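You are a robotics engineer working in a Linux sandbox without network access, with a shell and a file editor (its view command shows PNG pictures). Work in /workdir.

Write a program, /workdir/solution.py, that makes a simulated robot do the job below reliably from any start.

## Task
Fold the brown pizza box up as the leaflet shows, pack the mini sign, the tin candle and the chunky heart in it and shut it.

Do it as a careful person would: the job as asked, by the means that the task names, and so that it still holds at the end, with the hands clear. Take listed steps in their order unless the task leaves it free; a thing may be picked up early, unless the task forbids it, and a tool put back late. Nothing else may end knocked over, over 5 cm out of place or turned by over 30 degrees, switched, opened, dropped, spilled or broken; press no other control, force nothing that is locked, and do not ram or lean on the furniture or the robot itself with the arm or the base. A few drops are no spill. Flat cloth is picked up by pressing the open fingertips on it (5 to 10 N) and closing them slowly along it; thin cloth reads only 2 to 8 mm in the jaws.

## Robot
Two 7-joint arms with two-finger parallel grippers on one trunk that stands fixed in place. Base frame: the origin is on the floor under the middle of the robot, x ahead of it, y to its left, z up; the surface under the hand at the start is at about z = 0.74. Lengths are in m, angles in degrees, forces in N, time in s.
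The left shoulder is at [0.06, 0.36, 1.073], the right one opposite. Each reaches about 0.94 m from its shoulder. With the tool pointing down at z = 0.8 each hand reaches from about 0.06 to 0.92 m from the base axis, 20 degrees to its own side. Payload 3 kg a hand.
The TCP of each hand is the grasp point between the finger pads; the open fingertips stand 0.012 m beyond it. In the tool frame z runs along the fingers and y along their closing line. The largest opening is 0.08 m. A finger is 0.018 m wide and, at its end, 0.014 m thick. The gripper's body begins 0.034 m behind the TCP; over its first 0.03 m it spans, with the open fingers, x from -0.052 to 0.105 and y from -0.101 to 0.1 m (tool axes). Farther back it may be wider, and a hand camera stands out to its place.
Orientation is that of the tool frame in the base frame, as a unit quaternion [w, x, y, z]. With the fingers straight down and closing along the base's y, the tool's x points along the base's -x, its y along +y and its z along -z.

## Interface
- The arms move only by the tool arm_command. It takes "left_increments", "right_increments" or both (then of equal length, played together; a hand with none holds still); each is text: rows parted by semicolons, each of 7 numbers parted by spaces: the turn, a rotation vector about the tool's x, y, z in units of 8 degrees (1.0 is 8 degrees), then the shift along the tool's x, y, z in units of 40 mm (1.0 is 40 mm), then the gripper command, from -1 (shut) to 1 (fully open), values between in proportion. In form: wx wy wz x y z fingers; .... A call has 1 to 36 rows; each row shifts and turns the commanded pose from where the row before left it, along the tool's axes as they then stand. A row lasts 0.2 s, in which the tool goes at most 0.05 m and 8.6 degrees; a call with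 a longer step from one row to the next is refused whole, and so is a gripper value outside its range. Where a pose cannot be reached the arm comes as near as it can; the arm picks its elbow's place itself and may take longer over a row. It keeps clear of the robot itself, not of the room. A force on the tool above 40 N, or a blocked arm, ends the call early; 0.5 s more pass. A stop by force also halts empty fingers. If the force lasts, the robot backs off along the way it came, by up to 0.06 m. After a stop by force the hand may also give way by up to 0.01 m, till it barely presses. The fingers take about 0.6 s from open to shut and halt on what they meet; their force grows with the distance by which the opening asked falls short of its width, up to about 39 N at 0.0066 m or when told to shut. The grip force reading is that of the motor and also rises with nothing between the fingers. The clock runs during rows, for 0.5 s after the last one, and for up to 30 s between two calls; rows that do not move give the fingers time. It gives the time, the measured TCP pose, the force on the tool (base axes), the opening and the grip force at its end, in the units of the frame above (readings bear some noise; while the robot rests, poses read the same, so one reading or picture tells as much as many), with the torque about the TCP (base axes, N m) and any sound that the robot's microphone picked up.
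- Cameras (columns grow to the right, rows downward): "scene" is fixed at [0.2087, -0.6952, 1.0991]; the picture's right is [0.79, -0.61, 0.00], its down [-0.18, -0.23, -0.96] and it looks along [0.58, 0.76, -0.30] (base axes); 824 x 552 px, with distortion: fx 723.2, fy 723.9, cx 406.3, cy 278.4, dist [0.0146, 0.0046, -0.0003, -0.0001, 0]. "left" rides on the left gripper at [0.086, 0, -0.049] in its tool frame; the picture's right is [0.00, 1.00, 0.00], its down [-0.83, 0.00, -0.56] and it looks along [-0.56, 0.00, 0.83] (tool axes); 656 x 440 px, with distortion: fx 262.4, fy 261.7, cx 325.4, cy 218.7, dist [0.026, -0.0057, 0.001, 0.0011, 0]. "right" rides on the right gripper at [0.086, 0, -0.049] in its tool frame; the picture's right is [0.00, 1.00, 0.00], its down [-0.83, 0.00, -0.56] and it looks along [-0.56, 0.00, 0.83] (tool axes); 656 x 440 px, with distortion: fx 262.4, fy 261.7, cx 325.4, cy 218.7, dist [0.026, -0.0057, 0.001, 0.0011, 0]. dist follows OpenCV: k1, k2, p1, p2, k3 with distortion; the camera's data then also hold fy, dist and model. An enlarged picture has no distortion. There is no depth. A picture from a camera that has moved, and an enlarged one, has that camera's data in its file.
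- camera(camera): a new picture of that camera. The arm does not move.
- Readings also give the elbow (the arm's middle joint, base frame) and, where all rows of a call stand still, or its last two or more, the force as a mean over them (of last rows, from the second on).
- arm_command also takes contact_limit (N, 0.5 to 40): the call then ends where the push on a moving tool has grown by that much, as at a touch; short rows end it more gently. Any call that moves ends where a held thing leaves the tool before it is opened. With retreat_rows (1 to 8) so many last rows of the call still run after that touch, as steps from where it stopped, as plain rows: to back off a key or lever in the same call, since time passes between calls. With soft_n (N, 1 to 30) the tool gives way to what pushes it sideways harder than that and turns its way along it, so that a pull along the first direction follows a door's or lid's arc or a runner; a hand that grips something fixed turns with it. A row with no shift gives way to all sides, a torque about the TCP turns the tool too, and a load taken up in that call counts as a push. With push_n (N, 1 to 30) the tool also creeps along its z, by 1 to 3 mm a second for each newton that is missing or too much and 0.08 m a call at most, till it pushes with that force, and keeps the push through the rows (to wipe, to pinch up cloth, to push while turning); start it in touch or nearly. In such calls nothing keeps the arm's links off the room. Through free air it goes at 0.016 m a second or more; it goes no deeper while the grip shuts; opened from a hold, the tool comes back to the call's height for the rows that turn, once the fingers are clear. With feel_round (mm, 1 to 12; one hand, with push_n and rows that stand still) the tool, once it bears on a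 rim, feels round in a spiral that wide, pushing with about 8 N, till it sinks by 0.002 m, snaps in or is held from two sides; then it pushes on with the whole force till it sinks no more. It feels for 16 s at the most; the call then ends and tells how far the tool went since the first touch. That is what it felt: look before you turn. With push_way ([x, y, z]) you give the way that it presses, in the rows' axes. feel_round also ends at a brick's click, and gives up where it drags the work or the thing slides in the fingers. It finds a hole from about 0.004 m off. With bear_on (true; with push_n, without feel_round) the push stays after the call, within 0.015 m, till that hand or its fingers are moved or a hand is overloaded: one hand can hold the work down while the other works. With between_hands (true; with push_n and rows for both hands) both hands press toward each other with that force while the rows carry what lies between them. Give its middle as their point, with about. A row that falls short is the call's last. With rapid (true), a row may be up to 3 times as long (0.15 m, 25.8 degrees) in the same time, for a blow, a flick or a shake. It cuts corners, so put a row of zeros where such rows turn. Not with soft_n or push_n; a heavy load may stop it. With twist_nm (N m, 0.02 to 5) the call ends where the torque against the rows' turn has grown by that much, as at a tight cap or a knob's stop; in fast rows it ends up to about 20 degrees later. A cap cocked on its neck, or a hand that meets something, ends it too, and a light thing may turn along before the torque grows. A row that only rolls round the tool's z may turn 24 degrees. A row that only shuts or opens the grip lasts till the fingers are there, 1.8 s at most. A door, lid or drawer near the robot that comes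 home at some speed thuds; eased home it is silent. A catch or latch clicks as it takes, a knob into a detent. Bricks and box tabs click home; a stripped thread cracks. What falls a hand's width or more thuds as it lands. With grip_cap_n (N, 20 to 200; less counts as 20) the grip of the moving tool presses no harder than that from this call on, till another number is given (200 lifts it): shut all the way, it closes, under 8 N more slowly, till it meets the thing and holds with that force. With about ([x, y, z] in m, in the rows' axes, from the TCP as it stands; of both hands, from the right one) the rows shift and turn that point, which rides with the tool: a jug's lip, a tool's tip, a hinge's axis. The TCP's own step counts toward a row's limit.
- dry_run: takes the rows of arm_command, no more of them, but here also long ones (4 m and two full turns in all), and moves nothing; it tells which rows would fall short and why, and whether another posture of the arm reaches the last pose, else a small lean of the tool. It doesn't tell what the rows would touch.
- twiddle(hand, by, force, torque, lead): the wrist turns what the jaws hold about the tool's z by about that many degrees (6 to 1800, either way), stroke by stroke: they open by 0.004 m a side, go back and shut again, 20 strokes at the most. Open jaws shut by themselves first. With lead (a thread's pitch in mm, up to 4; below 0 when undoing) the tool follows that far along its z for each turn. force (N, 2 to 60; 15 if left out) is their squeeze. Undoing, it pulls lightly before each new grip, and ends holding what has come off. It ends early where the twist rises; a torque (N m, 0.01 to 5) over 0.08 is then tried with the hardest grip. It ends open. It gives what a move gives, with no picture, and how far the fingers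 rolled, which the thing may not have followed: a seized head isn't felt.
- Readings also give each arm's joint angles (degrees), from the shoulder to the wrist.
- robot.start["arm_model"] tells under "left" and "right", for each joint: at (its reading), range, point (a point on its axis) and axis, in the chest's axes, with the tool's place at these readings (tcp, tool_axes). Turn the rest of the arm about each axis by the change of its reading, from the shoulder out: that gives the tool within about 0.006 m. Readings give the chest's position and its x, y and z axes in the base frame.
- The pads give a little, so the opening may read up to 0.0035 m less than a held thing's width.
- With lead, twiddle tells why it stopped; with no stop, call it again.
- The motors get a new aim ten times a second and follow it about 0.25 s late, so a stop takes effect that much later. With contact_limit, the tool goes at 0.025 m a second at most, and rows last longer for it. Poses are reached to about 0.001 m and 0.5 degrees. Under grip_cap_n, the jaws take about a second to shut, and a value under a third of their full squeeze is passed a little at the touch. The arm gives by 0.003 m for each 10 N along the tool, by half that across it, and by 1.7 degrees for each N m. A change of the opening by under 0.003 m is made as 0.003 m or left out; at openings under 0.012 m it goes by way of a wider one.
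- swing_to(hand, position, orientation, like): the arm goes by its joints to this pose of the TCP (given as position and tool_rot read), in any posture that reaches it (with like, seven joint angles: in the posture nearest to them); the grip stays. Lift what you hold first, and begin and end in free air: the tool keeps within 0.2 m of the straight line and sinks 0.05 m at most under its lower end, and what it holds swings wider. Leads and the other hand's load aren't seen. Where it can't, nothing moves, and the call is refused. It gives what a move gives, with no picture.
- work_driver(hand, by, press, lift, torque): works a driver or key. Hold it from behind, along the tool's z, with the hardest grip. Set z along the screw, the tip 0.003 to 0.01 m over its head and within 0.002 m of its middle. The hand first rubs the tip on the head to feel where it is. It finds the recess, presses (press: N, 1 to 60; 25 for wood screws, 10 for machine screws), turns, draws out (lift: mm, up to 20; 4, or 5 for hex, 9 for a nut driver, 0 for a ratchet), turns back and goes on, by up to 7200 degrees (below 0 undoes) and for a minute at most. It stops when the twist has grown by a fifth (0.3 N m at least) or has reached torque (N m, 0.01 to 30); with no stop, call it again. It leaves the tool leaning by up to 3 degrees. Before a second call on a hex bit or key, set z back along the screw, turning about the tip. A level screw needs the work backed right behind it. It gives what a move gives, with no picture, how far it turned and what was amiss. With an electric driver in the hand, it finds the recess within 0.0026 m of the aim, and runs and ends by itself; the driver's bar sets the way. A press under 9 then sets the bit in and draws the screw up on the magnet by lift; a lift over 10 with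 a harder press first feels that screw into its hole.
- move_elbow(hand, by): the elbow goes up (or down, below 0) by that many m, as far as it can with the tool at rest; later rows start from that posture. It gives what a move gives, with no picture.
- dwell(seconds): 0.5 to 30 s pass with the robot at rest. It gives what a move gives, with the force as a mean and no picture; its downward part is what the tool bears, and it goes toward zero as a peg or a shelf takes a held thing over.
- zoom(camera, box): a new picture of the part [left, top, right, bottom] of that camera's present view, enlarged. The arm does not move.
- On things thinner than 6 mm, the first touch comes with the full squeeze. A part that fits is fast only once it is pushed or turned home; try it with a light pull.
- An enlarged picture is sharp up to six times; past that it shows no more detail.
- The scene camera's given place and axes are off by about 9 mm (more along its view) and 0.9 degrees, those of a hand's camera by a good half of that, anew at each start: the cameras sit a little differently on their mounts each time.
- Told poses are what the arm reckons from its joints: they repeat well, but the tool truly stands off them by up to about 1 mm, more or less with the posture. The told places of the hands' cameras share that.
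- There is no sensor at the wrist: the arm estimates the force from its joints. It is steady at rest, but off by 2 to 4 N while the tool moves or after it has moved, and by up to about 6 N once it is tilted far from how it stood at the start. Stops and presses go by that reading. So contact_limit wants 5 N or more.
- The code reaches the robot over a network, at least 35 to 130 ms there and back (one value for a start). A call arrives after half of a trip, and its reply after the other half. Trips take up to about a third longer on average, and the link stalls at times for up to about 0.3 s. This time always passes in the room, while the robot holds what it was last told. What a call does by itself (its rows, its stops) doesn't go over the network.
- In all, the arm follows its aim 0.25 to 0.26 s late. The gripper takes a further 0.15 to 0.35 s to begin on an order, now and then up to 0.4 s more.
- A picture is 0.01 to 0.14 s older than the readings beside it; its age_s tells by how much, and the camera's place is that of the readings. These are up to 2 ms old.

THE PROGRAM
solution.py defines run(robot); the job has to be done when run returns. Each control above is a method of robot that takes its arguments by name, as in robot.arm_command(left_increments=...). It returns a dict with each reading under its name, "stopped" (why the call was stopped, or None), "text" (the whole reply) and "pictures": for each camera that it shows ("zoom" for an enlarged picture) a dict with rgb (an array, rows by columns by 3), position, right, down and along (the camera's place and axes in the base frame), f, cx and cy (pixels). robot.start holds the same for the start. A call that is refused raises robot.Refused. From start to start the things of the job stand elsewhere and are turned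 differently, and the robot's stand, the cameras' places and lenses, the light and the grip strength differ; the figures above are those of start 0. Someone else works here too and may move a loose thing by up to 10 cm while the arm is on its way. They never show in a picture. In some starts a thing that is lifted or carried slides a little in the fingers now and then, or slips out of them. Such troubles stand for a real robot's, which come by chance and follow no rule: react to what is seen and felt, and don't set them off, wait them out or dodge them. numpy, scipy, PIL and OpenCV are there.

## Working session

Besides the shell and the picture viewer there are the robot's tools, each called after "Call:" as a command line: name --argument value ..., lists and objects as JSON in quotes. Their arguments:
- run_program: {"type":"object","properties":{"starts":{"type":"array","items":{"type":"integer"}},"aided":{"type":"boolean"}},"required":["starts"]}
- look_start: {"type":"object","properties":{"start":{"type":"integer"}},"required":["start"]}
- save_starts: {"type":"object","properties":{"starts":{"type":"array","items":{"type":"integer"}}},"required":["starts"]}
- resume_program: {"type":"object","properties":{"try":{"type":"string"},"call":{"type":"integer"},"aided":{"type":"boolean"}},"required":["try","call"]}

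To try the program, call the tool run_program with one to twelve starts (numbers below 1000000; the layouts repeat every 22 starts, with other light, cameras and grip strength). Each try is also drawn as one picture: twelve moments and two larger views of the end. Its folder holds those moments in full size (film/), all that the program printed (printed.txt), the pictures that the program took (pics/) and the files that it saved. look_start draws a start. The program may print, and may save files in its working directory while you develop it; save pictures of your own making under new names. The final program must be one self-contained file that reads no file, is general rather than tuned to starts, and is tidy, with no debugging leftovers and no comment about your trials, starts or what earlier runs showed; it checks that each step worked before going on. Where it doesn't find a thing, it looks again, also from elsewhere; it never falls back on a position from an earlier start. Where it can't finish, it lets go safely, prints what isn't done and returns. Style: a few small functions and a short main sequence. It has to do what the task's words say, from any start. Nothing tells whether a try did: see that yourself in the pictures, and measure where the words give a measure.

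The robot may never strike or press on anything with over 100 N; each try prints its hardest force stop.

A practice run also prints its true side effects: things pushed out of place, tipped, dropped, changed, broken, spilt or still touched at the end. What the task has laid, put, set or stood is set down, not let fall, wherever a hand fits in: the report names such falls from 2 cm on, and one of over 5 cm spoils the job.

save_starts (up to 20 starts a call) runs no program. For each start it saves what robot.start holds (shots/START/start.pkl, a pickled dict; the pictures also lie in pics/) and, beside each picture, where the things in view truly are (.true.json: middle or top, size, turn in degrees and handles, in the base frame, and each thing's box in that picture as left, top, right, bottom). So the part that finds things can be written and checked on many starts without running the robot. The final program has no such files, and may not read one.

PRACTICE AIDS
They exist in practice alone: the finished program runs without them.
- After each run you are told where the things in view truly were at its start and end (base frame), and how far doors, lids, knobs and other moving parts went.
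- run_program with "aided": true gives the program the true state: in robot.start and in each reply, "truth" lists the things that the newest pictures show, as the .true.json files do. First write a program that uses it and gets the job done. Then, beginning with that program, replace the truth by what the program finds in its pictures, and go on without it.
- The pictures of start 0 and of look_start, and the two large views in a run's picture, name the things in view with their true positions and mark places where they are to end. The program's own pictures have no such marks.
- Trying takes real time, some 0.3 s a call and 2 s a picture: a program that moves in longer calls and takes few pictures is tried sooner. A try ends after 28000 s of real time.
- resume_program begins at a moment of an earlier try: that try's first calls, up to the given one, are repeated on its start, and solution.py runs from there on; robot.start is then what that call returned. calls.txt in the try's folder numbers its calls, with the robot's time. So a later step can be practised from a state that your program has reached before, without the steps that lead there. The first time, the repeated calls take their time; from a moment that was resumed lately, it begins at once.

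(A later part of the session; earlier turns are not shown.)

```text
truly, at the start (base frame, m): brown pizza box middle [0.674, -0.013, 0.741], turned -171.0 degrees; mini sign middle [0.636, -0.451, 0.751], turned -148.0 degrees; brown pizza box inside top [0.674, -0.015, 0.743], turned -171.0 degrees; tin candle middle [0.804, -0.434, 0.756], turned -43.0 degrees; chunky heart middle [0.719, 0.238, 0.75], turned 158.0 degrees; brown pizza box right front ear middle [0.546, 0.086, 0.741], turned to -0.0 degrees (shut 90.0, open 0.0); brown pizza box inner wall middle [0.648, 0.155, 0.741], turned to 0.0 degrees (shut 90.0, open 0.0); brown pizza box wall top middle [0.652, 0.128, 0.741], turned to -0.0 degrees (shut 90.0, open 0.0); brown pizza box front wall middle [0.656, 0.101, 0.741], turned to -0.0 degrees (shut 90.0, open 0.0); brown pizza box right side middle [0.564, -0.03, 0.741], turned to -0.0 degrees (shut 90.0, open 0.0); brown pizza box right lid wing middle [0.609, -0.255, 0.741], turned to 0.0 degrees (shut 90.0, open 0.0); brown pizza box left front ear middle [0.765, 0.12, 0.741], turned to -0.0 degrees (shut 90.0, open 0.0); brown pizza box right back ear middle [0.582, -0.144, 0.741], turned to 0.0 degrees (shut 90.0, open 0.0); brown pizza box lid middle [0.708, -0.237, 0.741], turned to 0.0 degrees (shut 90.0, open 0.0); brown pizza box lid flap middle [0.725, -0.342, 0.741], turned to 0.0 degrees (shut 90.0, open 0.0); brown pizza box left side middle [0.783, 0.004, 0.741], turned to 0.0 degrees (shut 90.0, open 0.0)
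truly, at the end (base frame, m): brown pizza box middle [0.635, 0.043, 0.741], turned 121.0 degrees; brown pizza box inside top [0.634, 0.042, 0.743], turned 121.0 degrees; brown pizza box lid middle [0.631, 0.041, 0.786], turned to 91.8 degrees (shut 90.0, open 0.0); brown pizza box wall top middle [0.711, 0.088, 0.79], turned to 83.1 degrees (shut 90.0, open 0.0); brown pizza box right lid wing middle [0.591, 0.113, 0.767], turned to 87.7 degrees (shut 90.0, open 0.0); brown pizza box right side middle [0.59, 0.117, 0.766], turned to 89.4 degrees (shut 90.0, open 0.0); brown pizza box left lid wing middle [0.676, -0.029, 0.767], turned to 87.7 degrees (shut 90.0, open 0.0); brown pizza box left side middle [0.68, -0.031, 0.766], turned to 89.4 degrees (shut 90.0, open 0.0); brown pizza box inner wall middle [0.708, 0.086, 0.767], turned to 96.0 degrees (shut 90.0, open 0.0); brown pizza box lid flap middle [0.702, 0.083, 0.763], turned to 97.0 degrees (shut 90.0, open 0.0); brown pizza box front wall middle [0.714, 0.09, 0.766], turned to 89.4 degrees (shut 90.0, open 0.0); brown pizza box back wall middle [0.557, -0.004, 0.766], turned to 90.5 degrees (shut 90.0, open 0.0); box leaflet middle [0.984, -0.027, 0.873], turned -89.0 degrees
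truly, parts that move: brown pizza box right front ear turns from 90 (shut) to 0 (open) degrees: -0 at the start, -73.8 to 98.6 on the way, 89.6 at the end; brown pizza box inner wall turns from 90 (shut) to 0 (open) degrees: 0 at the start, 0 to 120.8 on the way, 96 at the end; brown pizza box wall top turns from 90 (shut) to 0 (open) degrees: -0 at the start, -0 to 88.3 on the way, 83.1 at the end; brown pizza box front wall turns from 90 (shut) to 0 (open) degrees: -0 at the start, -0.2 to 91.7 on the way, 89.4 at the end; brown pizza box right side turns from 90 (shut) to 0 (open) degrees: -0 at the start, -0 to 159.6 on the way, 89.4 at the end; brown pizza box right lid wing turns from 90 (shut) to 0 (open) degrees: 0 at the start, 0 to 96.9 on the way, 87.7 at the end; brown pizza box left front ear turns from 90 (shut) to 0 (open) degrees: -0 at the start, -75.1 to 100.6 on the way, 89.6 at the end; brown pizza box right back ear turns from 90 (shut) to 0 (open) degrees: 0 at the start, -73.7 to 90 on the way, 90 at the end

start 51: the program ran to its end; ended at 975 s after 430 calls; force stops 0; side effects: none; picture: runs/162_start51/film.png
truly, at the start (base frame, m): brown pizza box middle [0.677, 0.002, 0.741], turned -175.0 degrees; mini sign middle [0.704, -0.484, 0.751], turned -45.0 degrees; brown pizza box inside top [0.677, 0.0, 0.743], turned -175.0 degrees; tin candle middle [0.903, -0.381, 0.756], turned -3.0 degrees; chunky heart middle [0.797, 0.251, 0.75], turned -23.0 degrees; brown pizza box right front ear middle [0.557, 0.109, 0.741], turned to -0.0 degrees (shut 90.0, open 0.0); brown pizza box inner wall middle [0.662, 0.171, 0.741], turned to 0.0 degrees (shut 90.0, open 0.0); brown pizza box wall top middle [0.665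, 0.145, 0.741], turned to -0.0 degrees (shut 90.0, open 0.0); brown pizza box front wall middle [0.667, 0.117, 0.741], turned to -0.0 degrees (shut 90.0, open 0.0); brown pizza box right side middle [0.567, -0.008, 0.741], turned to 0.0 degrees (shut 90.0, open 0.0); brown pizza box right lid wing middle [0.597, -0.235, 0.741], turned to 0.0 degrees (shut 90.0, open 0.0); brown pizza box left front ear middle [0.777, 0.129, 0.741], turned to -0.0 degrees (shut 90.0, open 0.0); brown pizza box right back ear middle [0.577, -0.123, 0.741], turned to 0.0 degrees (shut 90.0, open 0.0); brown pizza box lid middle [0.697, -0.223, 0.741], turned to 0.0 degrees (shut 90.0, open 0.0); brown pizza box lid flap middle [0.707, -0.329, 0.741], turned to 0.0 degrees (shut 90.0, open 0.0); brown pizza box left side middle [0.788, 0.012, 0.741], turned to 0.0 degrees (shut 90.0, open 0.0)
truly, at the end (base frame, m): brown pizza box middle [0.631, 0.044, 0.741], turned 122.0 degrees; brown pizza box inside top [0.63, 0.043, 0.743], turned 122.0 degrees; brown pizza box lid middle [0.628, 0.041, 0.786], turned to 91.7 degrees (shut 90.0, open 0.0); brown pizza box wall top middle [0.707, 0.09, 0.79], turned to 82.4 degrees (shut 90.0, open 0.0); brown pizza box right lid wing middle [0.586, 0.113, 0.767], turned to 87.7 degrees (shut 90.0, open 0.0); brown pizza box right side middle [0.586, 0.117, 0.766], turned to 89.4 degrees (shut 90.0, open 0.0); brown pizza box left lid wing middle [0.673, -0.028, 0.767], turned to 87.7 degrees (shut 90.0, open 0.0); brown pizza box left side middle [0.677, -0.03, 0.766], turned to 89.4 degrees (shut 90.0, open 0.0); brown pizza box inner wall middle [0.703, 0.088, 0.767], turned to 96.6 degrees (shut 90.0, open 0.0); brown pizza box lid flap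 middle [0.699, 0.086, 0.763], turned to 94.2 degrees (shut 90.0, open 0.0); brown pizza box front wall middle [0.709, 0.092, 0.766], turned to 89.4 degrees (shut 90.0, open 0.0); brown pizza box right back ear middle [0.525, 0.048, 0.766], turned to 90.0 degrees (shut 90.0, open 0.0); brown pizza box back wall middle [0.554, -0.005, 0.766], turned to 90.5 degrees (shut 90.0, open 0.0); box leaflet middle [1.041, 0.049, 0.873], turned -98.0 degrees
truly, parts that move: brown pizza box right front ear turns from 90 (shut) to 0 (open) degrees: -0 at the start, -73.1 to 99.2 on the way, 89.6 at the end; brown pizza box inner wall turns from 90 (shut) to 0 (open) degrees: 0 at the start, 0 to 120.7 on the way, 96.6 at the end; brown pizza box wall top turns from 90 (shut) to 0 (open) degrees: -0 at the start, -0 to 88.2 on the way, 82.4 at the end; brown pizza box front wall turns from 90 (shut) to 0 (open) degrees: -0 at the start, -0.1 to 91.8 on the way, 89.4 at the end; brown pizza box right side turns from 90 (shut) to 0 (open) degrees: 0 at the start, -0.1 to 159.4 on the way, 89.4 at the end; brown pizza box right lid wing turns from 90 (shut) to 0 (open) degrees: 0 at the start, 0 to 94.7 on the way, 87.7 at the end; brown pizza box left front ear turns from 90 (shut) to 0 (open) degrees: -0 at the start, -75.8 to 101.7 on the way, 89.6 at the end; brown pizza box right back ear turns from 90 (shut) to 0 (open) degrees: 0 at the start, -73 to 90 on the way, 90 at the end
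```

```bash
cd /workdir; python3 dev/sm.py 162
```

```text
162_start32 {8 heart left G h 87 0 0 r198} low-0.5 {25 sign right G h 327 0 0 r164} low0.0 d@40 su@51 ffs@61 bbb fns@93 ffe@108 cf@124 bbb rf@153 fbe@179 ffw@195 bbb fnw@225 ff@239 bb ll@263 rb@278 st@292 {308 sign right G h 168 0 0 r87} low0.0 {327 candle right G h 240 -8 0 r71} low0.4 {347 candle right G h 240 0 0 r81} low-0.8 {367 heart left G h 86 0 0 r154} low0.0 tw@384 pl@399 | END  lid=88(92) bw=90() flap=94(95) fw=87(88) nw=89(88) 
162_start34 {8 candle right G h 240 0 0 r41} low-0.5 {25 heart left G h 117 0 0 r206} low0.1 d@40 su@51 ffs@61 bbb fns@93 ffe@108 cf@124 bbb rf@153 fbe@179 ffw@195 bb fnw@218 ff@232 bb ll@256 rb@271 st@285 {301 sign right G h 166 0 0 r115} low-0.3 {320 candle right G h 240 0 0 r106} low-2.1 {339 heart left G h 117 0 0 r142} low-0.1 tw@356 ANG@371:fw=40(87) pl@371 | END  lid=89(92) bw=90() flap=94(94) fw=88(88) nw=88(88) 
162_start38 {8 sign right G h 261 0 0 r212} low-0.4 d@23 su@35 ffs@45 bb fns@70 ffe@85 cf@101 bbb rf@130 fbe@155 ffw@171 bb fnw@194 ff@208 bb ll@232 rb@247 st@261 {277 sign right G h 181 0 0 r66} low0.7 {296 candle right G h 240 -8 0 r50} low-0.9 {316 candle right G h 240 0 0 r55} low0.0 {335 heart left G h 144 0 0 r142} low-0.5 tw@352 pl@367 | END  lid=87(92) bw=91() flap=94(94) fw=87(88) nw=89(88) 
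162_start39 {8 sign right G h 288 0 0 r216} low-0.5 {25 heart left G h 174 0 0 r213} low-0.1 d@40 su@52 AGAIN:square_up@62 ffs@71 bb fns@96 ffe@111 cf@127 bbb rf@156 fbe@188 ffw@204 bb fnw@227 ff@241 bb ERR@265[-0.3  3.2  0.3] ll@265 rb@280 st@294 {310 sign right G h 308 0 0 r141} low0.0 {329 candle right G h 225 -16 0 r149} low0.1 {349 candle right G h 240 0 0 r166} low0.5 {368 heart left G h 174 0 0 r78} low0.1 tw@386 ANG@401:fw=39(87) pl@401 | END  lid=87(92) bw=91() flap=94(94) fw=87(88) nw=89(88) 
162_start44 {8 sign right G h 181 0 0 r68} low-0.6 d@23 su@34 search@50 AGAIN:square_up@50 ffs@59 bb fns@84 ffe@99 cf@115 bbb rf@144 fbe@171 ffw@188 bbb fnw@218 ff@232 bb ll@256 rb@271 st@286 {302 sign right G h 181 0 0 r65} low-0.3 {321 candle right G h 240 0 0 r79} low-0.6 {340 heart left G h 88 0 0 r209} low0.0 tw@357 ANG@372:fw=41(87) pl@372 | END  lid=88(92) bw=90() flap=94(94) fw=87(88) nw=89(88) 
162_start46 {8 sign right G h 154 0 0 r156} low0.1 d@23 su@34 AGAIN:square_up@44 ffs@54 bb fns@79 ffe@94 cf@110 bbb rf@139 fbe@164 ffw@181 bbb fnw@211 ff@225 bb ll@249 rb@264 st@278 {294 sign right G h 174 0 0 r32} low0.1 {313 candle right G h 225 0 0 r47} low0.1 {332 heart left G h 208 -16 0 r85} low-0.1 {352 heart left G h 208 0 0 r118} low-1.0 tw@370 ANG@385:fw=40(87) pl@385 | END  lid=89(92) bw=91() flap=94(94) fw=88(88) nw=88(88) 
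162_start47 {8 candle right G h 240 0 0 r235} low0.0 {25 heart left G h 88 0 0 r192} low-0.7 d@40 su@51 ffs@62 bb fns@87 ffe@102 cf@118 bbb rf@147 fbe@171 ffw@187 bb fnw@210 ff@224 bb ERR@248[-0.2  2.7  0.1] ll@248 rb@263 st@277 {293 sign right T h 210 -15 0 r36} {306 sign right G h 272 0 0 r47} low4.3 {325 candle right G h 255 0 0 r49} low-0.8 {344 heart left G h 87 0 0 r162} low-0.5 tw@361 ANG@376:fw=69(87) pl@376 | END  lid=87(92) bw=90() flap=94(94) fw=87(88) nw=88(88) 
162_start48 {8 candle right G h 240 0 0 r41} low-0.5 d@23 su@35 ffs@46 bb fns@71 ffe@86 cf@102 bbb rf@131 fbe@156 ffw@172 bb fnw@195 ff@209 bb ll@233 rb@248 st@263 {279 sign right G h 204 0 0 r23} low-0.2 {298 candle right G h 240 0 0 r106} low-1.1 {317 heart left G h 177 0 0 r67} low0.1 tw@335 ERR@350[ 3.2 -0.   0.1] pl@350 | END  lid=88(92) bw=90() flap=94(94) fw=87(88) nw=89(88) 
162_start49 {8 heart left G h 158 0 0 r139} low3.0 d@23 su@34 ffs@43 bb fns@68 ffe@83 cf@99 bbb rf@128 fbe@156 ffw@172 bbb fnw@202 ff@216 bb ll@240 rb@255 st@270 {286 sign right G h 213 0 0 r92} low0.1 {305 candle right G h 240 0 0 r177} low-0.9 {324 heart left G h 180 -8 0 r42} low-0.1 {344 heart left G h 181 0 0 r59} low-0.5 tw@362 ANG@377:fw=42(87) pl@377 | END  lid=90(92) bw=88() flap=94(97) fw=87(88) nw=89(88) 
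162_start51 {8 heart left G h 155 0 0 r144} low-0.5 d@23 su@34 ffs@43 bb fns@68 ffe@83 cf@99 bbb rf@128 fbe@155 ffw@172 bbb fnw@202 ff@216 bb ll@241 rb@256 st@270 {286 sign right G h 316 0 0 r97} low0.2 {306 candle right G h 210 -24 0 r148} low-2.4 {326 candle right G h 240 0 0 r198} {336 candle right G h 240 0 0 r198} {341 candle right G h 195 -16 0 r118} low0.4 {361 candle right G h 240 0 0 r184} low-0.4 {380 heart left G h 155 0 0 r110} low-0.6 tw@397 ANG@412:fw=41(87) pl@412 | END  lid=92(92) bw=90() flap=94(94) fw=88(88) nw=82(88) 
```

```bash
cd /workdir && cat dev/build && wc -l dev/*.py && ls
```

```text
#!/bin/sh
# build            -> final solution;  build dbg -> with logging;  build res TRY CALL <<code -> resume helper
cd /workdir/dev
cat a_base.py b_vis.py c_job.py d_steps.py e_main.py > ../solution.py
[ -n "$1" ] && cat z_dbg.py >> ../solution.py
if [ "$1" = res ]; then
python3 - "$2" "$3" >> ../solution.py <<'P'
import sys,base64
print("STATE = pickle.loads(__import__('base64').b64decode(%r))" % base64.b64encode(open('/workdir/runs/%s/state_%s.pkl'%(sys.argv[1],sys.argv[2]),'rb').read()))
print("def run(robot):\n    job = restore(robot, STATE); D['n'] = %s; D['echo'] = 1\n    try: go(job)\n    except (Unfinished, Stopped) as e: print('Not done', e)" % sys.argv[2])
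P
cat >> ../solution.py
fi
[ "$1" = add ] && cat >> ../solution.py
python3 -c "exec(open('/workdir/solution.py').read())"
   291 dev/a_base.py
   293 dev/b_vis.py
     6 dev/c1.py
     7 dev/c2.py
    26 dev/c3.py
    14 dev/c4.py
    28 dev/c5.py
    19 dev/c6.py
    22 dev/c7.py
    17 dev/c8.py
   426 dev/c_job.py
    33 dev/cl.py
   329 dev/d_steps.py
    22 dev/dbg.py
   115 dev/e_main.py
     6 dev/ed.py
     9 dev/el.py
    18 dev/fa.py
    13 dev/g2.py
    32 dev/g3.py
    45 dev/g4.py
    31 dev/gaps.py
    16 dev/hf.py
    80 dev/kin.py
    14 dev/layouts.py
   106 dev/lib0.py
    97 dev/lib1.py
   191 dev/lib2.py
    27 dev/mock.py
    18 dev/mont.py
    25 dev/o1.py
    20 dev/off.py
    22 dev/off2.py
    50 dev/opt.py
    10 dev/ortho.py
    19 dev/s2.py
     7 dev/s3.py
    31 dev/scan.py
    23 dev/sm.py
   319 dev/steps.py
   319 dev/steps_080.py
    14 dev/sv.py
    47 dev/sw.py
    20 dev/t1.py
    12 dev/t10.py
    26 dev/t2.py
    22 dev/t3.py
    22 dev/t4.py
    12 dev/t5.py
    21 dev/t6.py
    16 dev/t7.py
    21 dev/t8.py
    10 dev/t9.py
    19 dev/top.py
    16 dev/tr.py
   222 dev/vis.py
    66 dev/world.py
   127 dev/z_dbg.py
  3889 total
dev
dev_134
dev_141
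dev_161
pics
runs
shots
solution.py
start0
```

```bash
cd /workdir && sh dev/build && wc solution.py && sed -n 1,330p solution.py
```

```text
 1454  9288 69219 solution.py
"""Fold the pizza box, pack the sign, the candle and the heart in it, and shut it.

Lengths are in mm and angles in degrees. The box's frame lies on the table under the middle of its
base, with x toward the far side wall and y toward the front wall.
"""
import re
from collections import defaultdict
from contextlib import suppress
from itertools import product

import cv2
import numpy as np
from numpy.linalg import norm
from scipy import ndimage
from scipy.optimize import least_squares
from scipy.spatial.distance import cdist
from scipy.spatial.transform import Rotation

TOP = 740.0
STILL = (None, None, None)


class Stopped(Exception):
    """A move did not go as planned; the step may be tried again."""


class Unfinished(Exception):
    """The job cannot be carried on."""


# ------------------------------------------------------------------ geometry

def vec(*a):
    return np.array(a, float)


def sin(a):
    return np.sin(np.radians(a))


def cos(a):
    return np.cos(np.radians(a))


def turn(x, y, z):
    return Rotation.from_rotvec(np.radians([x, y, z])).as_matrix()


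def attitude(heading, lean_x=0, lean_y=0):
    """The tool pointing down, its camera toward `heading`, its wrist leaning toward +x and +y."""
    return turn(-lean_y, lean_x, 0) @ turn(0, 0, heading) @ turn(180, 0, 0)


class Frame:
    """A level frame on the table."""

    def __init__(self, x, y, yaw):
        self.o, self.yaw, self.R = vec(x, y, TOP), yaw, turn(0, 0, yaw)

    def at(self, x, y, z=0):
        return self.o + self.R @ vec(x, y, z)

    def local(self, p):
        return (p - self.o) @ self.R

    def sub(self, x, y, yaw):
        return Frame(*self.at(x, y)[:2], self.yaw + yaw)

    def toward(self, other, share):
        return Frame(*(self.o + share * (other.o - self.o))[:2], self.yaw + share * (other.yaw - self.yaw))

    def tool(self, x, y, z, heading, lean=(0, 0), width=80, point=(0, 0, 12)):
        """The hand's pose (position, attitude, opening) that puts `point` of the tool at x, y, z."""
        R = self.R @ attitude(heading, *lean)
        return self.at(x, y, z) - R @ vec(*point), R, width


ROOM = Frame(0, 0, 0)


def rect(x0, x1, y0, y1):
    return [(x0, y0), (x1, y0), (x1, y1), (x0, y1)]


def mirrored(*half):
    return [*half, *[(-x, y) for x, y in half[::-1]]]


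def side_panels(name, s):
    def flip(*outline):
        return [(x * s, y) for x, y in outline]
    side = name + ' side'
    return {side: ('base', (86.6 * s, 0), (s, 0), flip(*rect(86.6, 134.6, -88.2, 88.2))),
            name + ' front ear': (side, (0, 88.2), (0, 1), flip((90, 88.2), (133, 88.2), (133, 127.5), (122.5, 147), (90, 147))),
            name + ' back ear': (side, (0, -88.2), (0, -1), flip((90, -88.2), (133, -88.2), (133, -123), (122.5, -143), (90, -143))),
            name + ' wing': ('lid', (82 * s, 0), (s, 0), flip((82, -305), (122.3, -290), (122.3, -192), (112.5, -173), (99, -157), (82, -145)))}


# The blank's panels: the parent, a point of the crease, the way outward from it, and the outline when flat.
PANELS = {'base': (None, None, None, rect(-86.6, 86.6, -91.5, 91.5)),
          'front wall': ('base', (0, 91.5), (0, 1), rect(-85, 85, 91.5, 139.7)),
          'wall top': ('front wall', (0, 139.7), (0, 1), rect(-83.5, 83.5, 139.7, 146.4)),
          'inner wall': ('wall top', (0, 146.4), (0, 1), mirrored((83.5, 146.4), (81.5, 191.5), (65, 191.5), (63, 194.5), (33, 194.5), (31, 191.5))),
          'back wall': ('base', (0, -91.5), (0, -1), rect(-85, 85, -139.7, -91.5)),
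          'lid': ('back wall', (0, -139.7), (0, -1), rect(-82, 82, -312.5, -139.7)),
          'flap': ('lid', (0, -312.5), (0, -1), mirrored((76, -312.5), (65.5, -351.7))),
          **side_panels('far', 1), **side_panels('near', -1)}


def folded(name, angles):
    """The turn and shift that take a panel from the flat blank to its place at these crease angles."""
    parent, point, out, _ = PANELS[name]
    if parent is None:
        return np.eye(3), np.zeros(3)
    R, o = turn(*(angles.get(name, 0) * vec(out[1], -out[0], 0))), vec(*point, 1.5)
    Rp, tp = folded(parent, angles)
    return Rp @ R, Rp @ (o - R @ o) + tp


def carried(name, angles, x, y):
    """Where a point of a panel's outer face comes to be."""
    R, t = folded(name, angles)
    return R @ vec(x, y, 0) + t


class Box(Frame):
    """Where the box is, and how far its creases are bent."""

    def __init__(self, x, y, yaw, angles=()):
        super().__init__(x, y, yaw)
        self.angles = dict(angles)

    def moved(self, frame):
        return Box(*frame.o[:2], frame.yaw, self.angles)

    def bent(self, angles):
        return Box(*self.o[:2], self.yaw, {**self.angles, **angles})

    def panel(self, name, points):
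        R, t = folded(name, self.angles)
        return (points @ R.T + t) @ self.R.T + self.o

    def outlines(self):
        return [self.panel(name, np.c_[outline, np.zeros(len(outline))]) for name, (*_, outline) in PANELS.items()]

    def faces(self):
        """Each panel's outline as it is seen from above: on its inner face when flat, on its outer face when upright."""
        for name, (*_, outline) in PANELS.items():
            yield name, np.c_[outline, np.full(len(outline), np.clip(4 * folded(name, self.angles)[0][2, 2], 0, 3))]


def along_outline(outline, step):
    """Points all round a polygon, and the side that each lies on."""
    sides = np.roll(outline, -1, 0) - outline
    counts = np.maximum(norm(sides, axis=1) // step, 1).astype(int)
    points = [corner + side * (np.arange(n)[:, None] + 0.5) / n for corner, side, n in zip(outline, sides, counts)]
    return np.concatenate(points), np.repeat(sides, counts, 0)


# ------------------------------------------------------------------ moving

class Hand:
    """One arm. It keeps track of the commanded pose (p, R, w), which the rows are relative to."""

    def __init__(self, robot, name):
        self.robot, self.name, self.side = robot, name, 1 if name == 'left' else -1
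        self.shoulder, self.mount = vec(60, 360 * self.side, 1073), np.zeros(7)
        self.reply, self.way_out, self.other, self.clicks = robot.start, np.zeros(3), None, 0
        self.w = self.width
        self.sync()

    def read(self, key):
        return np.array(self.reply[self.name + '_' + key])

    @property
    def width(self):
        return float(self.read('width')) * 1000

    def pose(self):
        return self.read('position') * 1000, Rotation.from_quat(self.read('tool_rot')[[1, 2, 3, 0]]).as_matrix()

    def point(self, x=0, y=0, z=12):
        p, R = self.pose()
        return p + R @ vec(x, y, z)

    def sync(self):
        (self.p, self.R), self.crept = self.pose(), False

    def angles(self, R):
        """The heading, as the wrist's range has it, and the lean of an attitude."""
        up = -R[:, 2]
        lean = np.degrees(up[:2] / np.sinc(np.arccos(np.clip(up[2], -1, 1)) / np.pi))
        x = turn(lean[1], -lean[0], 0) @ R[:, 0]
        low = -70 * self.side
        return vec((np.degrees(np.arctan2(x[1], x[0])) - low) % 360 + low, *lean)

    def path(self, way, step=40, swing=7.5):
        """One pose for each row on the way through the given ones, in which None keeps a part as it is."""
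        poses = [(self.p, self.R, self.w)]
        for goal in way:
            p, R, w = (old if new is None else new for old, new in zip(poses[-1], goal))
            p0, a0, a = poses[-1][0], self.angles(poses[-1][1]), self.angles(R)
            n = max(1, int(np.ceil(max(norm(p - p0) / step, norm(a - a0) / swing) - 1e-6)))
            poses += [(p0 + t * (p - p0), attitude(*(a0 + t * (a - a0))), w) for t in np.arange(1, n + 1) / n]
        return poses[1:]

    def rows(self, poses):
        rows = []
        for p, R, w in poses:
            spin = np.degrees(Rotation.from_matrix(self.R.T @ R).as_rotvec())
            rows.append(' '.join('%.5f' % v for v in (*spin / 8, *(p - self.p) @ self.R / 40, np.clip(w / 40 - 1, -1, 1))))
            self.p, self.R, self.w = p, R, w
        return ';'.join(rows)

    def go(self, *way, step=40, swing=7.5, push=None, **options):
        if push is not None:
            options.update(push_n=float(norm(push)), push_way=list(push @ self.R / norm(push)))
        return play({self: self.path(way, step, swing)}, **options)

    def can(self, *way):
        """Whether the arm could go through these poses."""
        state = self.p, self.R, self.w
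        rows = self.rows(self.path(way, 150, 30))
        self.p, self.R, self.w = state
        try:
            return self.name + ' hand would fall short' not in self.robot.dry_run(**{self.name + '_increments': rows})
        except self.robot.Refused:
            return False

    def swing(self, p, R, joints):
        """Go to a pose by the joints, in the posture that is nearest to these angles."""
        with suppress(self.robot.Refused):
            quaternion = np.roll(Rotation.from_matrix(R).as_quat(), 1)
            self.reply = self.other.reply = self.robot.swing_to(hand=self.name, position=list(p / 1000), orientation=list(quaternion), like=list(joints))
            self.sync()

    def shift(self, d, w=None, **options):
        return self.go((self.p + d, None, w), **options)

    def jaws(self, w):
        self.go((None, None, w), *[STILL] * 4)

    def press(self, force, **options):
        self.go(*[STILL] * 4, push=vec(0, 0, -force), **options)

    def touch(self, depth=9):
        """Sink slowly until the fingers meet something."""
        if not self.shift(vec(0, 0, -depth), step=0.5, contact_limit=6):
            raise Stopped('nothing was felt under the %s hand' % self.name)

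    def above(self, height):
        """The pose at least this high over the present one, and nearer the shoulder if the arm is stretched."""
        out = (self.p - self.shoulder)[:2]
        return vec(*self.shoulder[:2] + out * min(1, 740 / norm(out)), max(self.p[2], TOP + height)), None, None

    def enter(self, pose, height=70, aside=60):
        """Come to the pose from above and from the hand's own side."""
        p, R, w = pose
        z = max(p[2] + 15, TOP + height)
        self.go((vec(*self.p[:2], max(self.p[2], z)), None, None), (vec(p[0], p[1] + aside * self.side, z), R, w), (vec(*p[:2], z), R, w), pose)

    def leave(self, d, w=None):
        """Go clear of what the hand bears on."""
        self.go((self.p + d, None, w), STILL, step=25)
        self.sync()


def play(paths, **options):
    """Send hands along their paths, together. True if a touch that was asked for ended the move."""
    count, first = max(map(len, paths.values())), next(iter(paths))
    for i in range(0, count, 36):
        rows = {hand.name + '_increments': hand.rows((path + path[-1:] * count)[i:min(i + 36, count)]) for hand, path in paths.items()}
        first.reply = first.other.reply = reply = first.robot.arm_command(**rows, **options)
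        first.clicks += sum(line.count('click') for line in reply['text'].splitlines() if 'heard' in line)
        trouble = reply['stopped']
        for hand in paths:
            hand.crept = hand.crept or 'push_n' in options
            if not hand.crept and norm(hand.pose()[0] - hand.p) > 6 + norm(hand.read('wrist_force')):
                trouble = trouble or 'the %s hand fell short' % hand.name
        if trouble:
            for hand in (first, first.other):
                if hand in paths or not hand.crept:
                    hand.sync()
            # Card that only leaned on open fingers counts as held, too; that it has left them does no harm.
            if any('(%s hand): the held thing' % hand.name in trouble and hand.w > 0 for hand in (first, first.other)):
                row = i + int(re.search(r'row (\d+)', trouble)[1])
                return play({hand: hand.path(path[min(row, len(path)) - 1:]) for hand, path in paths.items()}, **options)
            if reply['stopped'] and 'contact_limit' in options:
                return True
            raise Stopped(trouble)
    return False


# ------------------------------------------------------------------ seeing

XS, YS = np.arange(330, 1150, 4.0), np.arange(-680, 640, 4.0)


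class View:
    """A hand camera's picture, its colours measured against the table's grey.

    `mount` holds the camera's errors: a turn, a shift, and by how many pixels colours bleed."""

    def __init__(self, picture, mount):
        self.mount = mount
        self.eye, self.axes = vec(*picture['position']) * 1000, np.array([picture[k] for k in ('right', 'down', 'along')])
        self.f, self.c = vec(picture['f'], picture['fy']), vec(picture['cx'], picture['cy'])
        K = vec([self.f[0], 0, self.c[0]], [0, self.f[1], self.c[1]], [0, 0, 1])
        rgb = cv2.GaussianBlur(cv2.undistort(picture['rgb'], K, vec(*picture['dist'])).astype(np.float32) + 1, (0, 0), 0.8)
        sample = self.plan(rgb, np.arange(540, 920, 4), np.arange(-440, 400, 4), 0).reshape(-1, 3)
        sample = sample[sample.min(1) > 50] if (sample.min(1) > 50).any() else rgb.reshape(-1, 3)
        warmth = sample[:, 0] / sample[:, 2]
        self.rgb = rgb / np.median(sample[warmth < np.percentile(warmth, 10) + 0.1], 0)
        red, green, blue = np.moveaxis(self.rgb, 2, 0)
        light, self.warmth = self.rgb.mean(2), red - blue
        self.brown = np.clip(self.warmth / light / 0.15 - 0.7, 0, 1) * (red < 1.8 * green)
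        # These two are above 1 on what is red or white, and below it on the table and the card.
        self.red = (red - 2 * green + blue) / light / 0.3
        self.white = light / 1.13 * np.clip(2 - self.warmth / light / 0.11, 0, 1)

    def pixel(self, P):
        q = (P - self.eye) @ self.axes.T @ turn(*self.mount[:3]) + self.mount[3:6]
        return q[..., :2] / np.maximum(q[..., 2:], 1) * self.f + self.c

    def ground(self, uv):
        """Where the rays through these pixels meet the table's plane."""
        back = turn(*self.mount[:3]).T @ self.axes
        eye = self.eye - self.mount[3:6] @ back
        ray = np.concatenate([(uv - self.c) / self.f, np.ones_like(uv[..., :1])], -1) @ back
        return eye + ray * (TOP - eye[2]) / np.minimum(ray[..., 2:], -0.01)
```

```bash
cd /workdir && sed -n 330,700p solution.py
```

```text
        return eye + ray * (TOP - eye[2]) / np.minimum(ray[..., 2:], -0.01)

    @staticmethod
    def read(image, uv):
        """The image at these pixels; NaN at its rim and where the open fingers are."""
        values = cv2.remap(image.astype(np.float32), uv.astype(np.float32), None, cv2.INTER_LINEAR)
        u, v = abs(uv[..., 0] / image.shape[1] - 0.5), uv[..., 1] / image.shape[0]
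        values[(u > 0.475) | (v < 0.03) | (v > np.interp(u, (0.12, 0.13, 0.25, 0.475), (0.97, 0.64, 0.64, 0.9)))] = np.nan
        return values

    def plan(self, image, xs, ys, z):
        """The image as a map of the level z above the table."""
        return self.read(image, self.pixel(grid(xs, ys, [TOP + z])[:, :, 0]))

    def card(self, table):
        """For each pixel, from -1 to 1, whether it shows card. Beyond the table's edge, the floor is a redder, paler brown."""
        uv = grid(*map(np.arange, self.brown.shape))[..., ::-1].astype(float)
        over_table = table.holds(self.ground(uv))
        tone = cv2.blur((self.rgb[..., 1] - self.rgb[..., 2]) / np.maximum(self.warmth, 0.01) + 0.17 * self.warmth / self.rgb.mean(2), (5, 5))
        usual = np.median(np.r_[tone[over_table & (self.brown > 0.9)], 0.64])
        likely = np.where(over_table, 1, np.clip((tone - usual) / 0.025 + 1.3, -1, 1))
        return np.nan_to_num(self.read(self.brown * (1 + likely) - 1, uv))

    def hide(self, points):
        """Take no notice of the colours of the thing that these points span."""
        hidden = cv2.dilate(fill(self.brown.shape, [hull(np.clip(self.pixel(points), -2000, 2000))]), np.ones((13, 13))) > 0
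        self.white[hidden] = self.brown[hidden] = np.nan

    def silhouette(self, box, panels=PANELS):
        return fill(self.brown.shape, [self.pixel(box.panel(name, face)) for name, face in box.faces() if name in panels])


def grid(*axes):
    return np.stack(np.meshgrid(*axes, indexing='ij'), -1)


def hull(points):
    return cv2.convexHull(points.astype(np.float32))[:, 0]


def fill(shape, polygons):
    mask = np.zeros(shape, np.float32)
    for polygon in polygons:
        cv2.fillPoly(mask, [np.round(np.clip(polygon, -2000, 2000) * 16).astype(np.int32)], 1, shift=4)
    return mask


def cells(points):
    """Row and column of these places in a map over XS and YS."""
    return (points[..., :2] - (XS[0], YS[0])) / (XS[1] - XS[0])


def distances(polygons):
    """The map of how far each place is from these polygons."""
    free = 1 - fill((len(XS), len(YS)), [cells(polygon)[:, ::-1] for polygon in polygons])
    return cv2.distanceTransform(free.astype(np.uint8), cv2.DIST_L2, 5) * (XS[1] - XS[0])


def common(views, colour, xs, ys, z):
    """How much of a colour all the views that see a place find there."""
    return np.nan_to_num(np.fmin.reduce([view.plan(getattr(view, colour), xs, ys, z) for view in views]))


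def above(plan, level):
    return np.clip((plan - level) / 0.12 + 0.5, 0, 1)


def match(plan, xs, ys, shape, yaws, rim, shadow=(), rim_weight=1):
    """The frame in which a shape best matches a map, and how much it stands out from its rim (0 to 1).

    What the shape covers when shifted by `shadow` may look like it or not."""
    cell, best = xs[1] - xs[0], []
    half, width = int((norm(np.concatenate(shape), axis=1).max() + 3 * rim) / cell), int(rim / cell) * 2 + 1
    plan = np.pad(plan, half)
    for yaw in yaws:
        polygons = [polygon @ turn(0, 0, yaw)[:2, :2].T for polygon in shape]
        shadows = [hull(np.r_[polygon, polygon + shadow]) for polygon in polygons if len(shadow)]
        inside, most = (fill((2 * half + 1,) * 2, [p[:, ::-1] / cell + half for p in some]) for some in (polygons, polygons + shadows))
        around = cv2.dilate(most, cv2.getStructuringElement(cv2.MORPH_ELLIPSE, (width, width))) - most
        _, score, _, (j, i) = cv2.minMaxLoc(cv2.matchTemplate(plan, inside / inside.sum() - rim_weight * around / around.sum(), cv2.TM_CCORR))
        best.append((score, xs[i], ys[j], yaw))
    score, *pose = max(best)
    return Frame(*pose), score


class Table:
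    """The top's edges: the first long line in front of the flat blank, and two lines the top's width apart."""

    WIDTH = 818

    def __init__(self, views, box):
        maps = np.array([view.plan(view.rgb, XS, YS, 0) for view in views])
        maps[:, distances(box.outlines()) <= 12] = np.nan
        # The last two views look back over the edge, and are judged as one.
        across = self.lines(np.hstack(maps[-2:, :, abs(YS + 40) < 380])[None], 40) * (XS < box.at(0, -80)[0])
        if across.max() < 0.1:
            raise Stopped("the table's edge was not seen")
        self.near = np.average(XS, weights=across ** 2 * (abs(XS - XS[across >= max(0.1, across.max() / 2)].max() + 2) < 7))
        along = self.lines(maps[:, abs(XS - self.near - 200) < 185].swapaxes(1, 2), 10)
        rights = np.arange(YS[0], YS[-1] - self.WIDTH)
        both = np.interp(rights, YS, along) * np.interp(rights + self.WIDTH, YS, along)
        if both.max() < 0.02:
            raise Stopped("the table's sides were not seen")
        self.right, self.left = rights[both.argmax()] + vec(0, self.WIDTH)

    @staticmethod
    def lines(maps, least):
        """For each row of the maps, the change of colour across most of it, in the view that shows it best."""
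        steps = norm(maps[:, 2:] - maps[:, :-2], axis=-1)
        return np.pad(np.max([[np.percentile(row[row > 0], 35) if (row > 0).sum() > least else 0 for row in rows] for rows in steps], 0), 1)

    def holds(self, P, margin=0):
        return (P[..., 0] > self.near + margin) & (P[..., 1] > self.right + margin) & (P[..., 1] < self.left - margin)


def find_leaflet(views, box, table):
    """Points all over the front and the ends of the wedge that the leaflet forms as it leans back from its lower edge."""
    where = table.holds(grid(XS, YS), 10) & (abs(XS - table.near - 400) < 130)[:, None] & (distances(box.outlines()) > 4)
    printed = [np.maximum(above(view.plan(view.white, XS, YS, 5), 1), view.plan(view.brown, XS, YS, 5)) for view in views]
    foot, score = match(np.nan_to_num(np.fmin.reduce(printed)) * where, XS, YS, [vec(*rect(0, 24, -210, 210))], range(-30, 31, 2), 28, (400, 0))
    if score < 0.4:
        raise Stopped('the leaflet was not seen')
    return np.array([foot.at(x, y, z) for x in range(0, 136, 6) for y in range(-216, 217, 12) for z in range(2 * x * (abs(y) < 216), 2 * x + 1, 12)])


def find_box(views, angles):
    """Roughly where the box is, from the brown that is seen."""
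    footprint = [outline[:, :2] for outline in Box(0, 0, 0, angles).outlines() if outline[:, 2].max() < TOP + 70]
    frame, _ = match(common(views, 'brown', XS, YS, 3), XS, YS, footprint, range(-180, 180, 3), 20)
    return Box(*frame.o[:2], frame.yaw, angles)


def guess_angles(views, box, table, expected):
    """Bend these creases and slide the box lengthwise, so that its silhouette best covers what looks like card."""
    evidence = [view.card(table) for view in views]

    def support(bent):
        surprise = sum(abs(bent.angles[crease] - angle) for crease, angle in expected.items())
        # Packed items that show speak against a lid over them.
        return sum((view.silhouette(bent) * e + view.silhouette(bent, ['lid']) * np.minimum(e, 0)).sum() for view, e in zip(views, evidence)) - 2 * surprise

    sprung, unchanged = ({crease: 0.55 * angle for crease, angle in expected.items()}, {crease: box.angles.get(crease, 0) for crease in expected})
    box = max([box.bent(angles).moved(box.sub(0, y, 0)) for angles in (expected, sprung, unchanged) for y in range(-36, 37, 12)], key=support)
    for crease in expected:
        box = max(box, *[box.bent({crease: angle}) for angle in range(0, 111, 10)], key=support)
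    return box


def edge_marks(view, box, reach):
    """Points on the box's silhouette, panel by panel, with where their edge is seen and the way across it."""
    mask, steps, marks = view.silhouette(box), np.arange(-reach - 2, reach + 2.1, 0.5), []
    for name, face in box.faces():
        points, sides = along_outline(face, 5)
        uv = view.pixel(box.panel(name, points))
        along = view.pixel(box.panel(name, points + 0.01 * sides)) - uv
        across = along[:, ::-1] * (1, -1) / (norm(along, axis=1, keepdims=True) + 1e-9)
        cover = view.read(mask, uv[:, None] + across[:, None] * vec(-4, -2, 2, 4)[:, None])
        across *= np.where(cover[:, :1] > 0.5, 1, -1)
        warmth, brown = (view.read(image, uv[:, None] + across[:, None] * steps[:, None]) for image in (view.warmth, view.brown))
        fall = np.nan_to_num((warmth[:, :-8] - warmth[:, 8:]) * (brown[:, :-8] - brown[:, 8:] > 0.4))
        weights = np.fmax(-np.diff(warmth), 0) ** 2 * (abs(np.arange(len(steps) - 1) - fall.argmax(1)[:, None] - 3.5) < 5)
        seen = uv + across * (weights @ (steps[1:] - 0.25) / (weights.sum(1) + 1e-9))[:, None]
        keep = (abs(cover @ (1, 1, -1, -1)) == 2) & np.isfinite(warmth).all(1) & (fall.max(1) > 0.1)
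        if keep.any():
            marks.append((view, name, points[keep], seen[keep], across[keep]))
    return marks


def fit_box(views, box, creases=(), mounts=()):
    """Fit the box's place, these creases and these camera mounts to the edges seen. None if the edges disagree."""
    x = start = vec(*box.o[:2], box.yaw, *[box.angles[crease] for crease in creases], *np.ravel(mounts))
    spread = vec(20, 20, 5, *[4] * len(creases), *[0.5, 0.5, 0.5, 5, 5, 7, 1] * len(mounts))

    def state(x):
        for mount, value in zip(mounts, x[3 + len(creases):].reshape(-1, 7)):
            mount[:] = value
        return Box(*x[:3], {**box.angles, **dict(zip(creases, x[3:]))})

    def misses(x):
        now = state(x)
        return np.concatenate([[], *[((view.pixel(now.panel(name, points)) - seen) * across).sum(1) + view.mount[6]
                                     for view, name, points, seen, across in marks]])

    for reach in (14, 10, 6, 6):
        marks = [mark for view in views for mark in edge_marks(view, state(x), reach)]
        x = least_squares(lambda x: np.r_[np.arctan(misses(x) * 4 / reach) * reach / 4, (x - start) / spread], x, x_scale=spread, max_nfev=8).x
    agree = abs(misses(x)) < 2
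    return state(x) if agree.sum() > max(70, 0.7 * len(agree)) else None


class Item:
    """A thing to pack. It is gripped across its own y axis, and looks the same when turned by `period`."""

    def __init__(self, name, colour, outline, height, width, period, spot):
        self.name, self.colour, self.outline, self.height = name, colour, np.array(outline), height
        self.width, self.period, self.spot, self.frame = width, period, spot, None

    def points(self, frame):
        rim = along_outline(self.outline, 8)[0]
        return np.c_[np.tile(rim, (2, 1)), np.repeat((self.height - 12, self.height), len(rim))] @ frame.R.T + frame.o

    def gone(self, views):
        """Whether bare table shows where the item was."""
        top = np.array([[self.frame.at(*p, self.height) for p in along_outline(0.7 * self.outline, 4)[0]]])
        own, brown = (vec(*[view.read(getattr(view, colour), view.pixel(top)).mean() for view in views]) for colour in (self.colour, 'brown'))
        return ((own < 1) & (brown < 0.2)).any() and not (own > 1).any()

    def best_match(self, views, xs, ys, yaws, flank=()):
        """Where the item's top matches best, be it in light or in shade; None if it is not clearly seen."""
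        lettering = np.ones((int(2.5 / (xs[1] - xs[0])) * 2 + 1,) * 2)
        plan = cv2.morphologyEx(common(views, self.colour, xs, ys, self.height), cv2.MORPH_CLOSE, lettering)
        matches = [match(above(plan, level), xs, ys, [self.outline], yaws, 10, flank, 2) for level in (0.7, 0.85, 1, 1.12)]
        frame, score = max(matches, key=lambda found: found[1])
        return frame if score > 0.64 else None

    def find(self, views, table):
        """Look for the item all over the table; True if it is seen."""
        xs, ys = np.arange(table.near - 20, table.near + 530, 2.5), np.arange(table.right - 20, table.left + 20, 2.5)
        frame = self.best_match(views, xs, ys, range(0, self.period, 6))
        if frame:
            self.frame = frame
            self.sight(min(views, key=lambda view: norm(view.eye - frame.o)), 70)
        return bool(frame)

    def sight(self, view, around=150):
        """Place the item exactly from one close view, in which its flanks show too; True if it is seen."""
        frame = self.frame
        for reach, cell in ((around, 2), (60, 0.7)):
            xs, ys = (np.arange(-reach, reach, cell) + frame.o[i] for i in (0, 1))
            yaws = range(0, self.period, 6) if cell > 1 else frame.yaw + np.arange(-6, 6.1, 1.5) * (self.period > 1)
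            frame = self.best_match([view], xs, ys, yaws, (view.eye - frame.o)[:2] * self.height / (view.eye[2] - TOP))
            if not frame:
                return False
        self.frame = frame
        return True

    def patch(self, views, box):
        """What shows of the item in or beside the box, however it lies: its points at the height where the views agree best."""
        xs, ys = (np.arange(-110, 110, 2.0) + self.frame.o[i] for i in (0, 1))
        patches = []
        for z in range(16, 66, 3):
            points = grid(xs, ys, [TOP + z])[:, :, 0]
            level = np.where(abs(box.local(points)[..., :2]).max(2) < 84, 0.7, 1)
            labels, count = ndimage.label(ndimage.binary_closing(common(views, self.colour, xs, ys, z) > level, iterations=2))
            patches += [points[labels == label] for label in range(1, count + 1) if 100 < (labels == label).sum() < 1500]
        return max(patches, key=lambda points: len(points) * (200 + points[0, 2] - TOP), default=None)


def things_to_pack():
    """The items, each with its place in the box and the heading of the hand that sets it there."""
    a = np.arange(0, 360, 10)
    heart = np.c_[28 * sin(a) ** 3, 1.76 * (2.5 + 13 * cos(a) - 5 * cos(2 * a) - 2 * cos(3 * a) - cos(4 * a))]
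    return [Item('mini sign', 'white', rect(-45, 45, -25, 25), 22, 49.3, 180, (-28, 19, 270)),
            Item('tin candle', 'white', 25.5 * np.c_[cos(a), sin(a)], 32, 52.7, 1, (42, 25, 360)),
            Item('chunky heart', 'red', heart, 20, 48.8, 360, (26, -47, 90))]


# ------------------------------------------------------------------ keeping track

# Where the left and the right hand look from: x, y, height of the fingertips, heading.
OVER_TABLE = (((520, 200, 280, 180), (520, -240, 280, 180)), ((690, 340, 280, 90), (690, -390, 280, 270)))
OVER_BLANK = (((10, 150, 230, 90), (10, -300, 230, 270)),)
OVER_TRAY = (((0, 90, 240, 90), (-150, -160, 250, 180)),)
OVER_STATION = (((-70, 20, 240, 180), (170, -30, 240, 360)),)
# With the elbows out, the wrists keep clear of each other when the hands work side by side.
ELBOWS_UP, ELBOWS_OUT = (-14, 12, 11, 113, -2, 55, -92), (-70, 38, 78, 112, -42, 66, -84)
# With the elbow level, a hand close to its shoulder can lean toward it.
ELBOW_LEVEL = (-74, 72, 95, 105, -70, 90, -58)


class Job:
    """The hands, and what is known of the table and the things on it."""

    def __init__(self, robot):
        self.robot = robot
        self.hands = self.left, self.right = Hand(robot, 'left'), Hand(robot, 'right')
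        self.left.other, self.right.other = self.right, self.left
        self.items, self.packed, self.locked = things_to_pack(), [], {}
        self.box = self.table = self.leaflet = self.station = None
        self.stances = OVER_BLANK

    def view(self, hand):
        view = View(self.robot.camera(camera=hand.name)['pictures'][hand.name], hand.mount)
        if self.leaflet is not None:
            view.hide(self.leaflet)
        return view

    def views(self, frame, stances, aside=0):
        """Pictures from these stances; with `aside`, from so much higher and farther out."""
        views = []
        for pair in stances:
            ways = {}
            for hand, (x, y, z, heading) in zip(self.hands, pair):
                ways[hand] = hand.path([hand.above(z + aside), frame.tool(x, y + aside * hand.side, z + aside, heading)])
            with suppress(Stopped):
                play(ways)
            views += [self.view(hand) for hand in self.hands]
        return views

    def survey(self):
        """Find the blank, the table, the leaflet and the items, and learn how the cameras sit."""
        for aside in (0, 40, -40, 80):
            for hand in self.hands:
                hand.mount[:] = 0
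            views = self.views(ROOM, OVER_TABLE, aside)
            self.box = fit_box(views, find_box(views, {}), mounts=[hand.mount for hand in self.hands])
            with suppress(Stopped):
                if self.box:
                    self.table = Table(views, self.box)
                    self.leaflet = find_leaflet(views, self.box, self.table)
                    break
        else:
            raise Unfinished('the blank, the table and the leaflet were not all found')
        for view in views:
            view.hide(self.leaflet)
        for item in self.items:
            self.search(item, views)

    def search(self, item, views=()):
        """Find the item in these views, or else in new ones."""
        for aside in (0, -70, 60, -120, None):
            if views and any(item.find(some, self.table) for some in (views, *zip(views))):
                return
            if aside is not None:
                views = self.views(ROOM, OVER_TABLE, aside if self.stances is OVER_BLANK else abs(aside))
        raise Unfinished('the %s was not found' % item.name)

    def look(self, expected):
        """See where the box is now and how it is bent, given the creases that should have changed. Check on the items."""
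        for aside in (0, 70, 130):
            views = self.views(self.box, self.stances, aside)
            seen = self.measure(views, self.box, expected) or self.measure(views, find_box(views, self.box.bent(expected).angles), expected)
            if seen:
                self.box = seen
                for item in self.items:
                    if item not in self.packed and item.gone(views):
                        self.search(item, views)
                return
        raise Unfinished('the box was not recognised')

    def measure(self, views, place, expected):
        """The box as these views show it. The creases are judged a second time once its place is known well."""
        for _ in range(2):
            box = place and guess_angles(views, self.box.moved(place), self.table, expected)
            place = box and fit_box(views, box, [crease for crease in box.angles if crease not in self.locked])
        return place

    def let_go(self):
        """Open what is gripped and take both hands off the work, the one that pushed first."""
        for hand in sorted(self.hands, key=lambda hand: -norm(hand.way_out)):
            with suppress(Stopped):
                if hand.w < 45 and hand.width > 1:
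                    hand.jaws(80 if hand.w else min(80, hand.width + 25))
                if hand.way_out.any():
                    hand.leave(hand.way_out)
            with suppress(Stopped):
                hand.leave(vec(0, 0, max(0, TOP + 130 - hand.p[2])))
            hand.way_out = np.zeros(3)

    def stand_back(self, posture):
        """Wait high up, each hand on its own side."""
        goals = {hand: ROOM.tool(660, 30 + 400 * hand.side, 260, 180 - 90 * hand.side) for hand in self.hands}
        with suppress(Stopped):
            play({hand: hand.path([hand.above(260), goal]) for hand, goal in goals.items()})
        for hand, (p, R, _) in goals.items():
            if norm(hand.p - p) > 10 or abs(hand.read('joint angles') - posture)[:3].max() > 20:
                hand.swing(p, R, posture)


# ------------------------------------------------------------------ carrying
```

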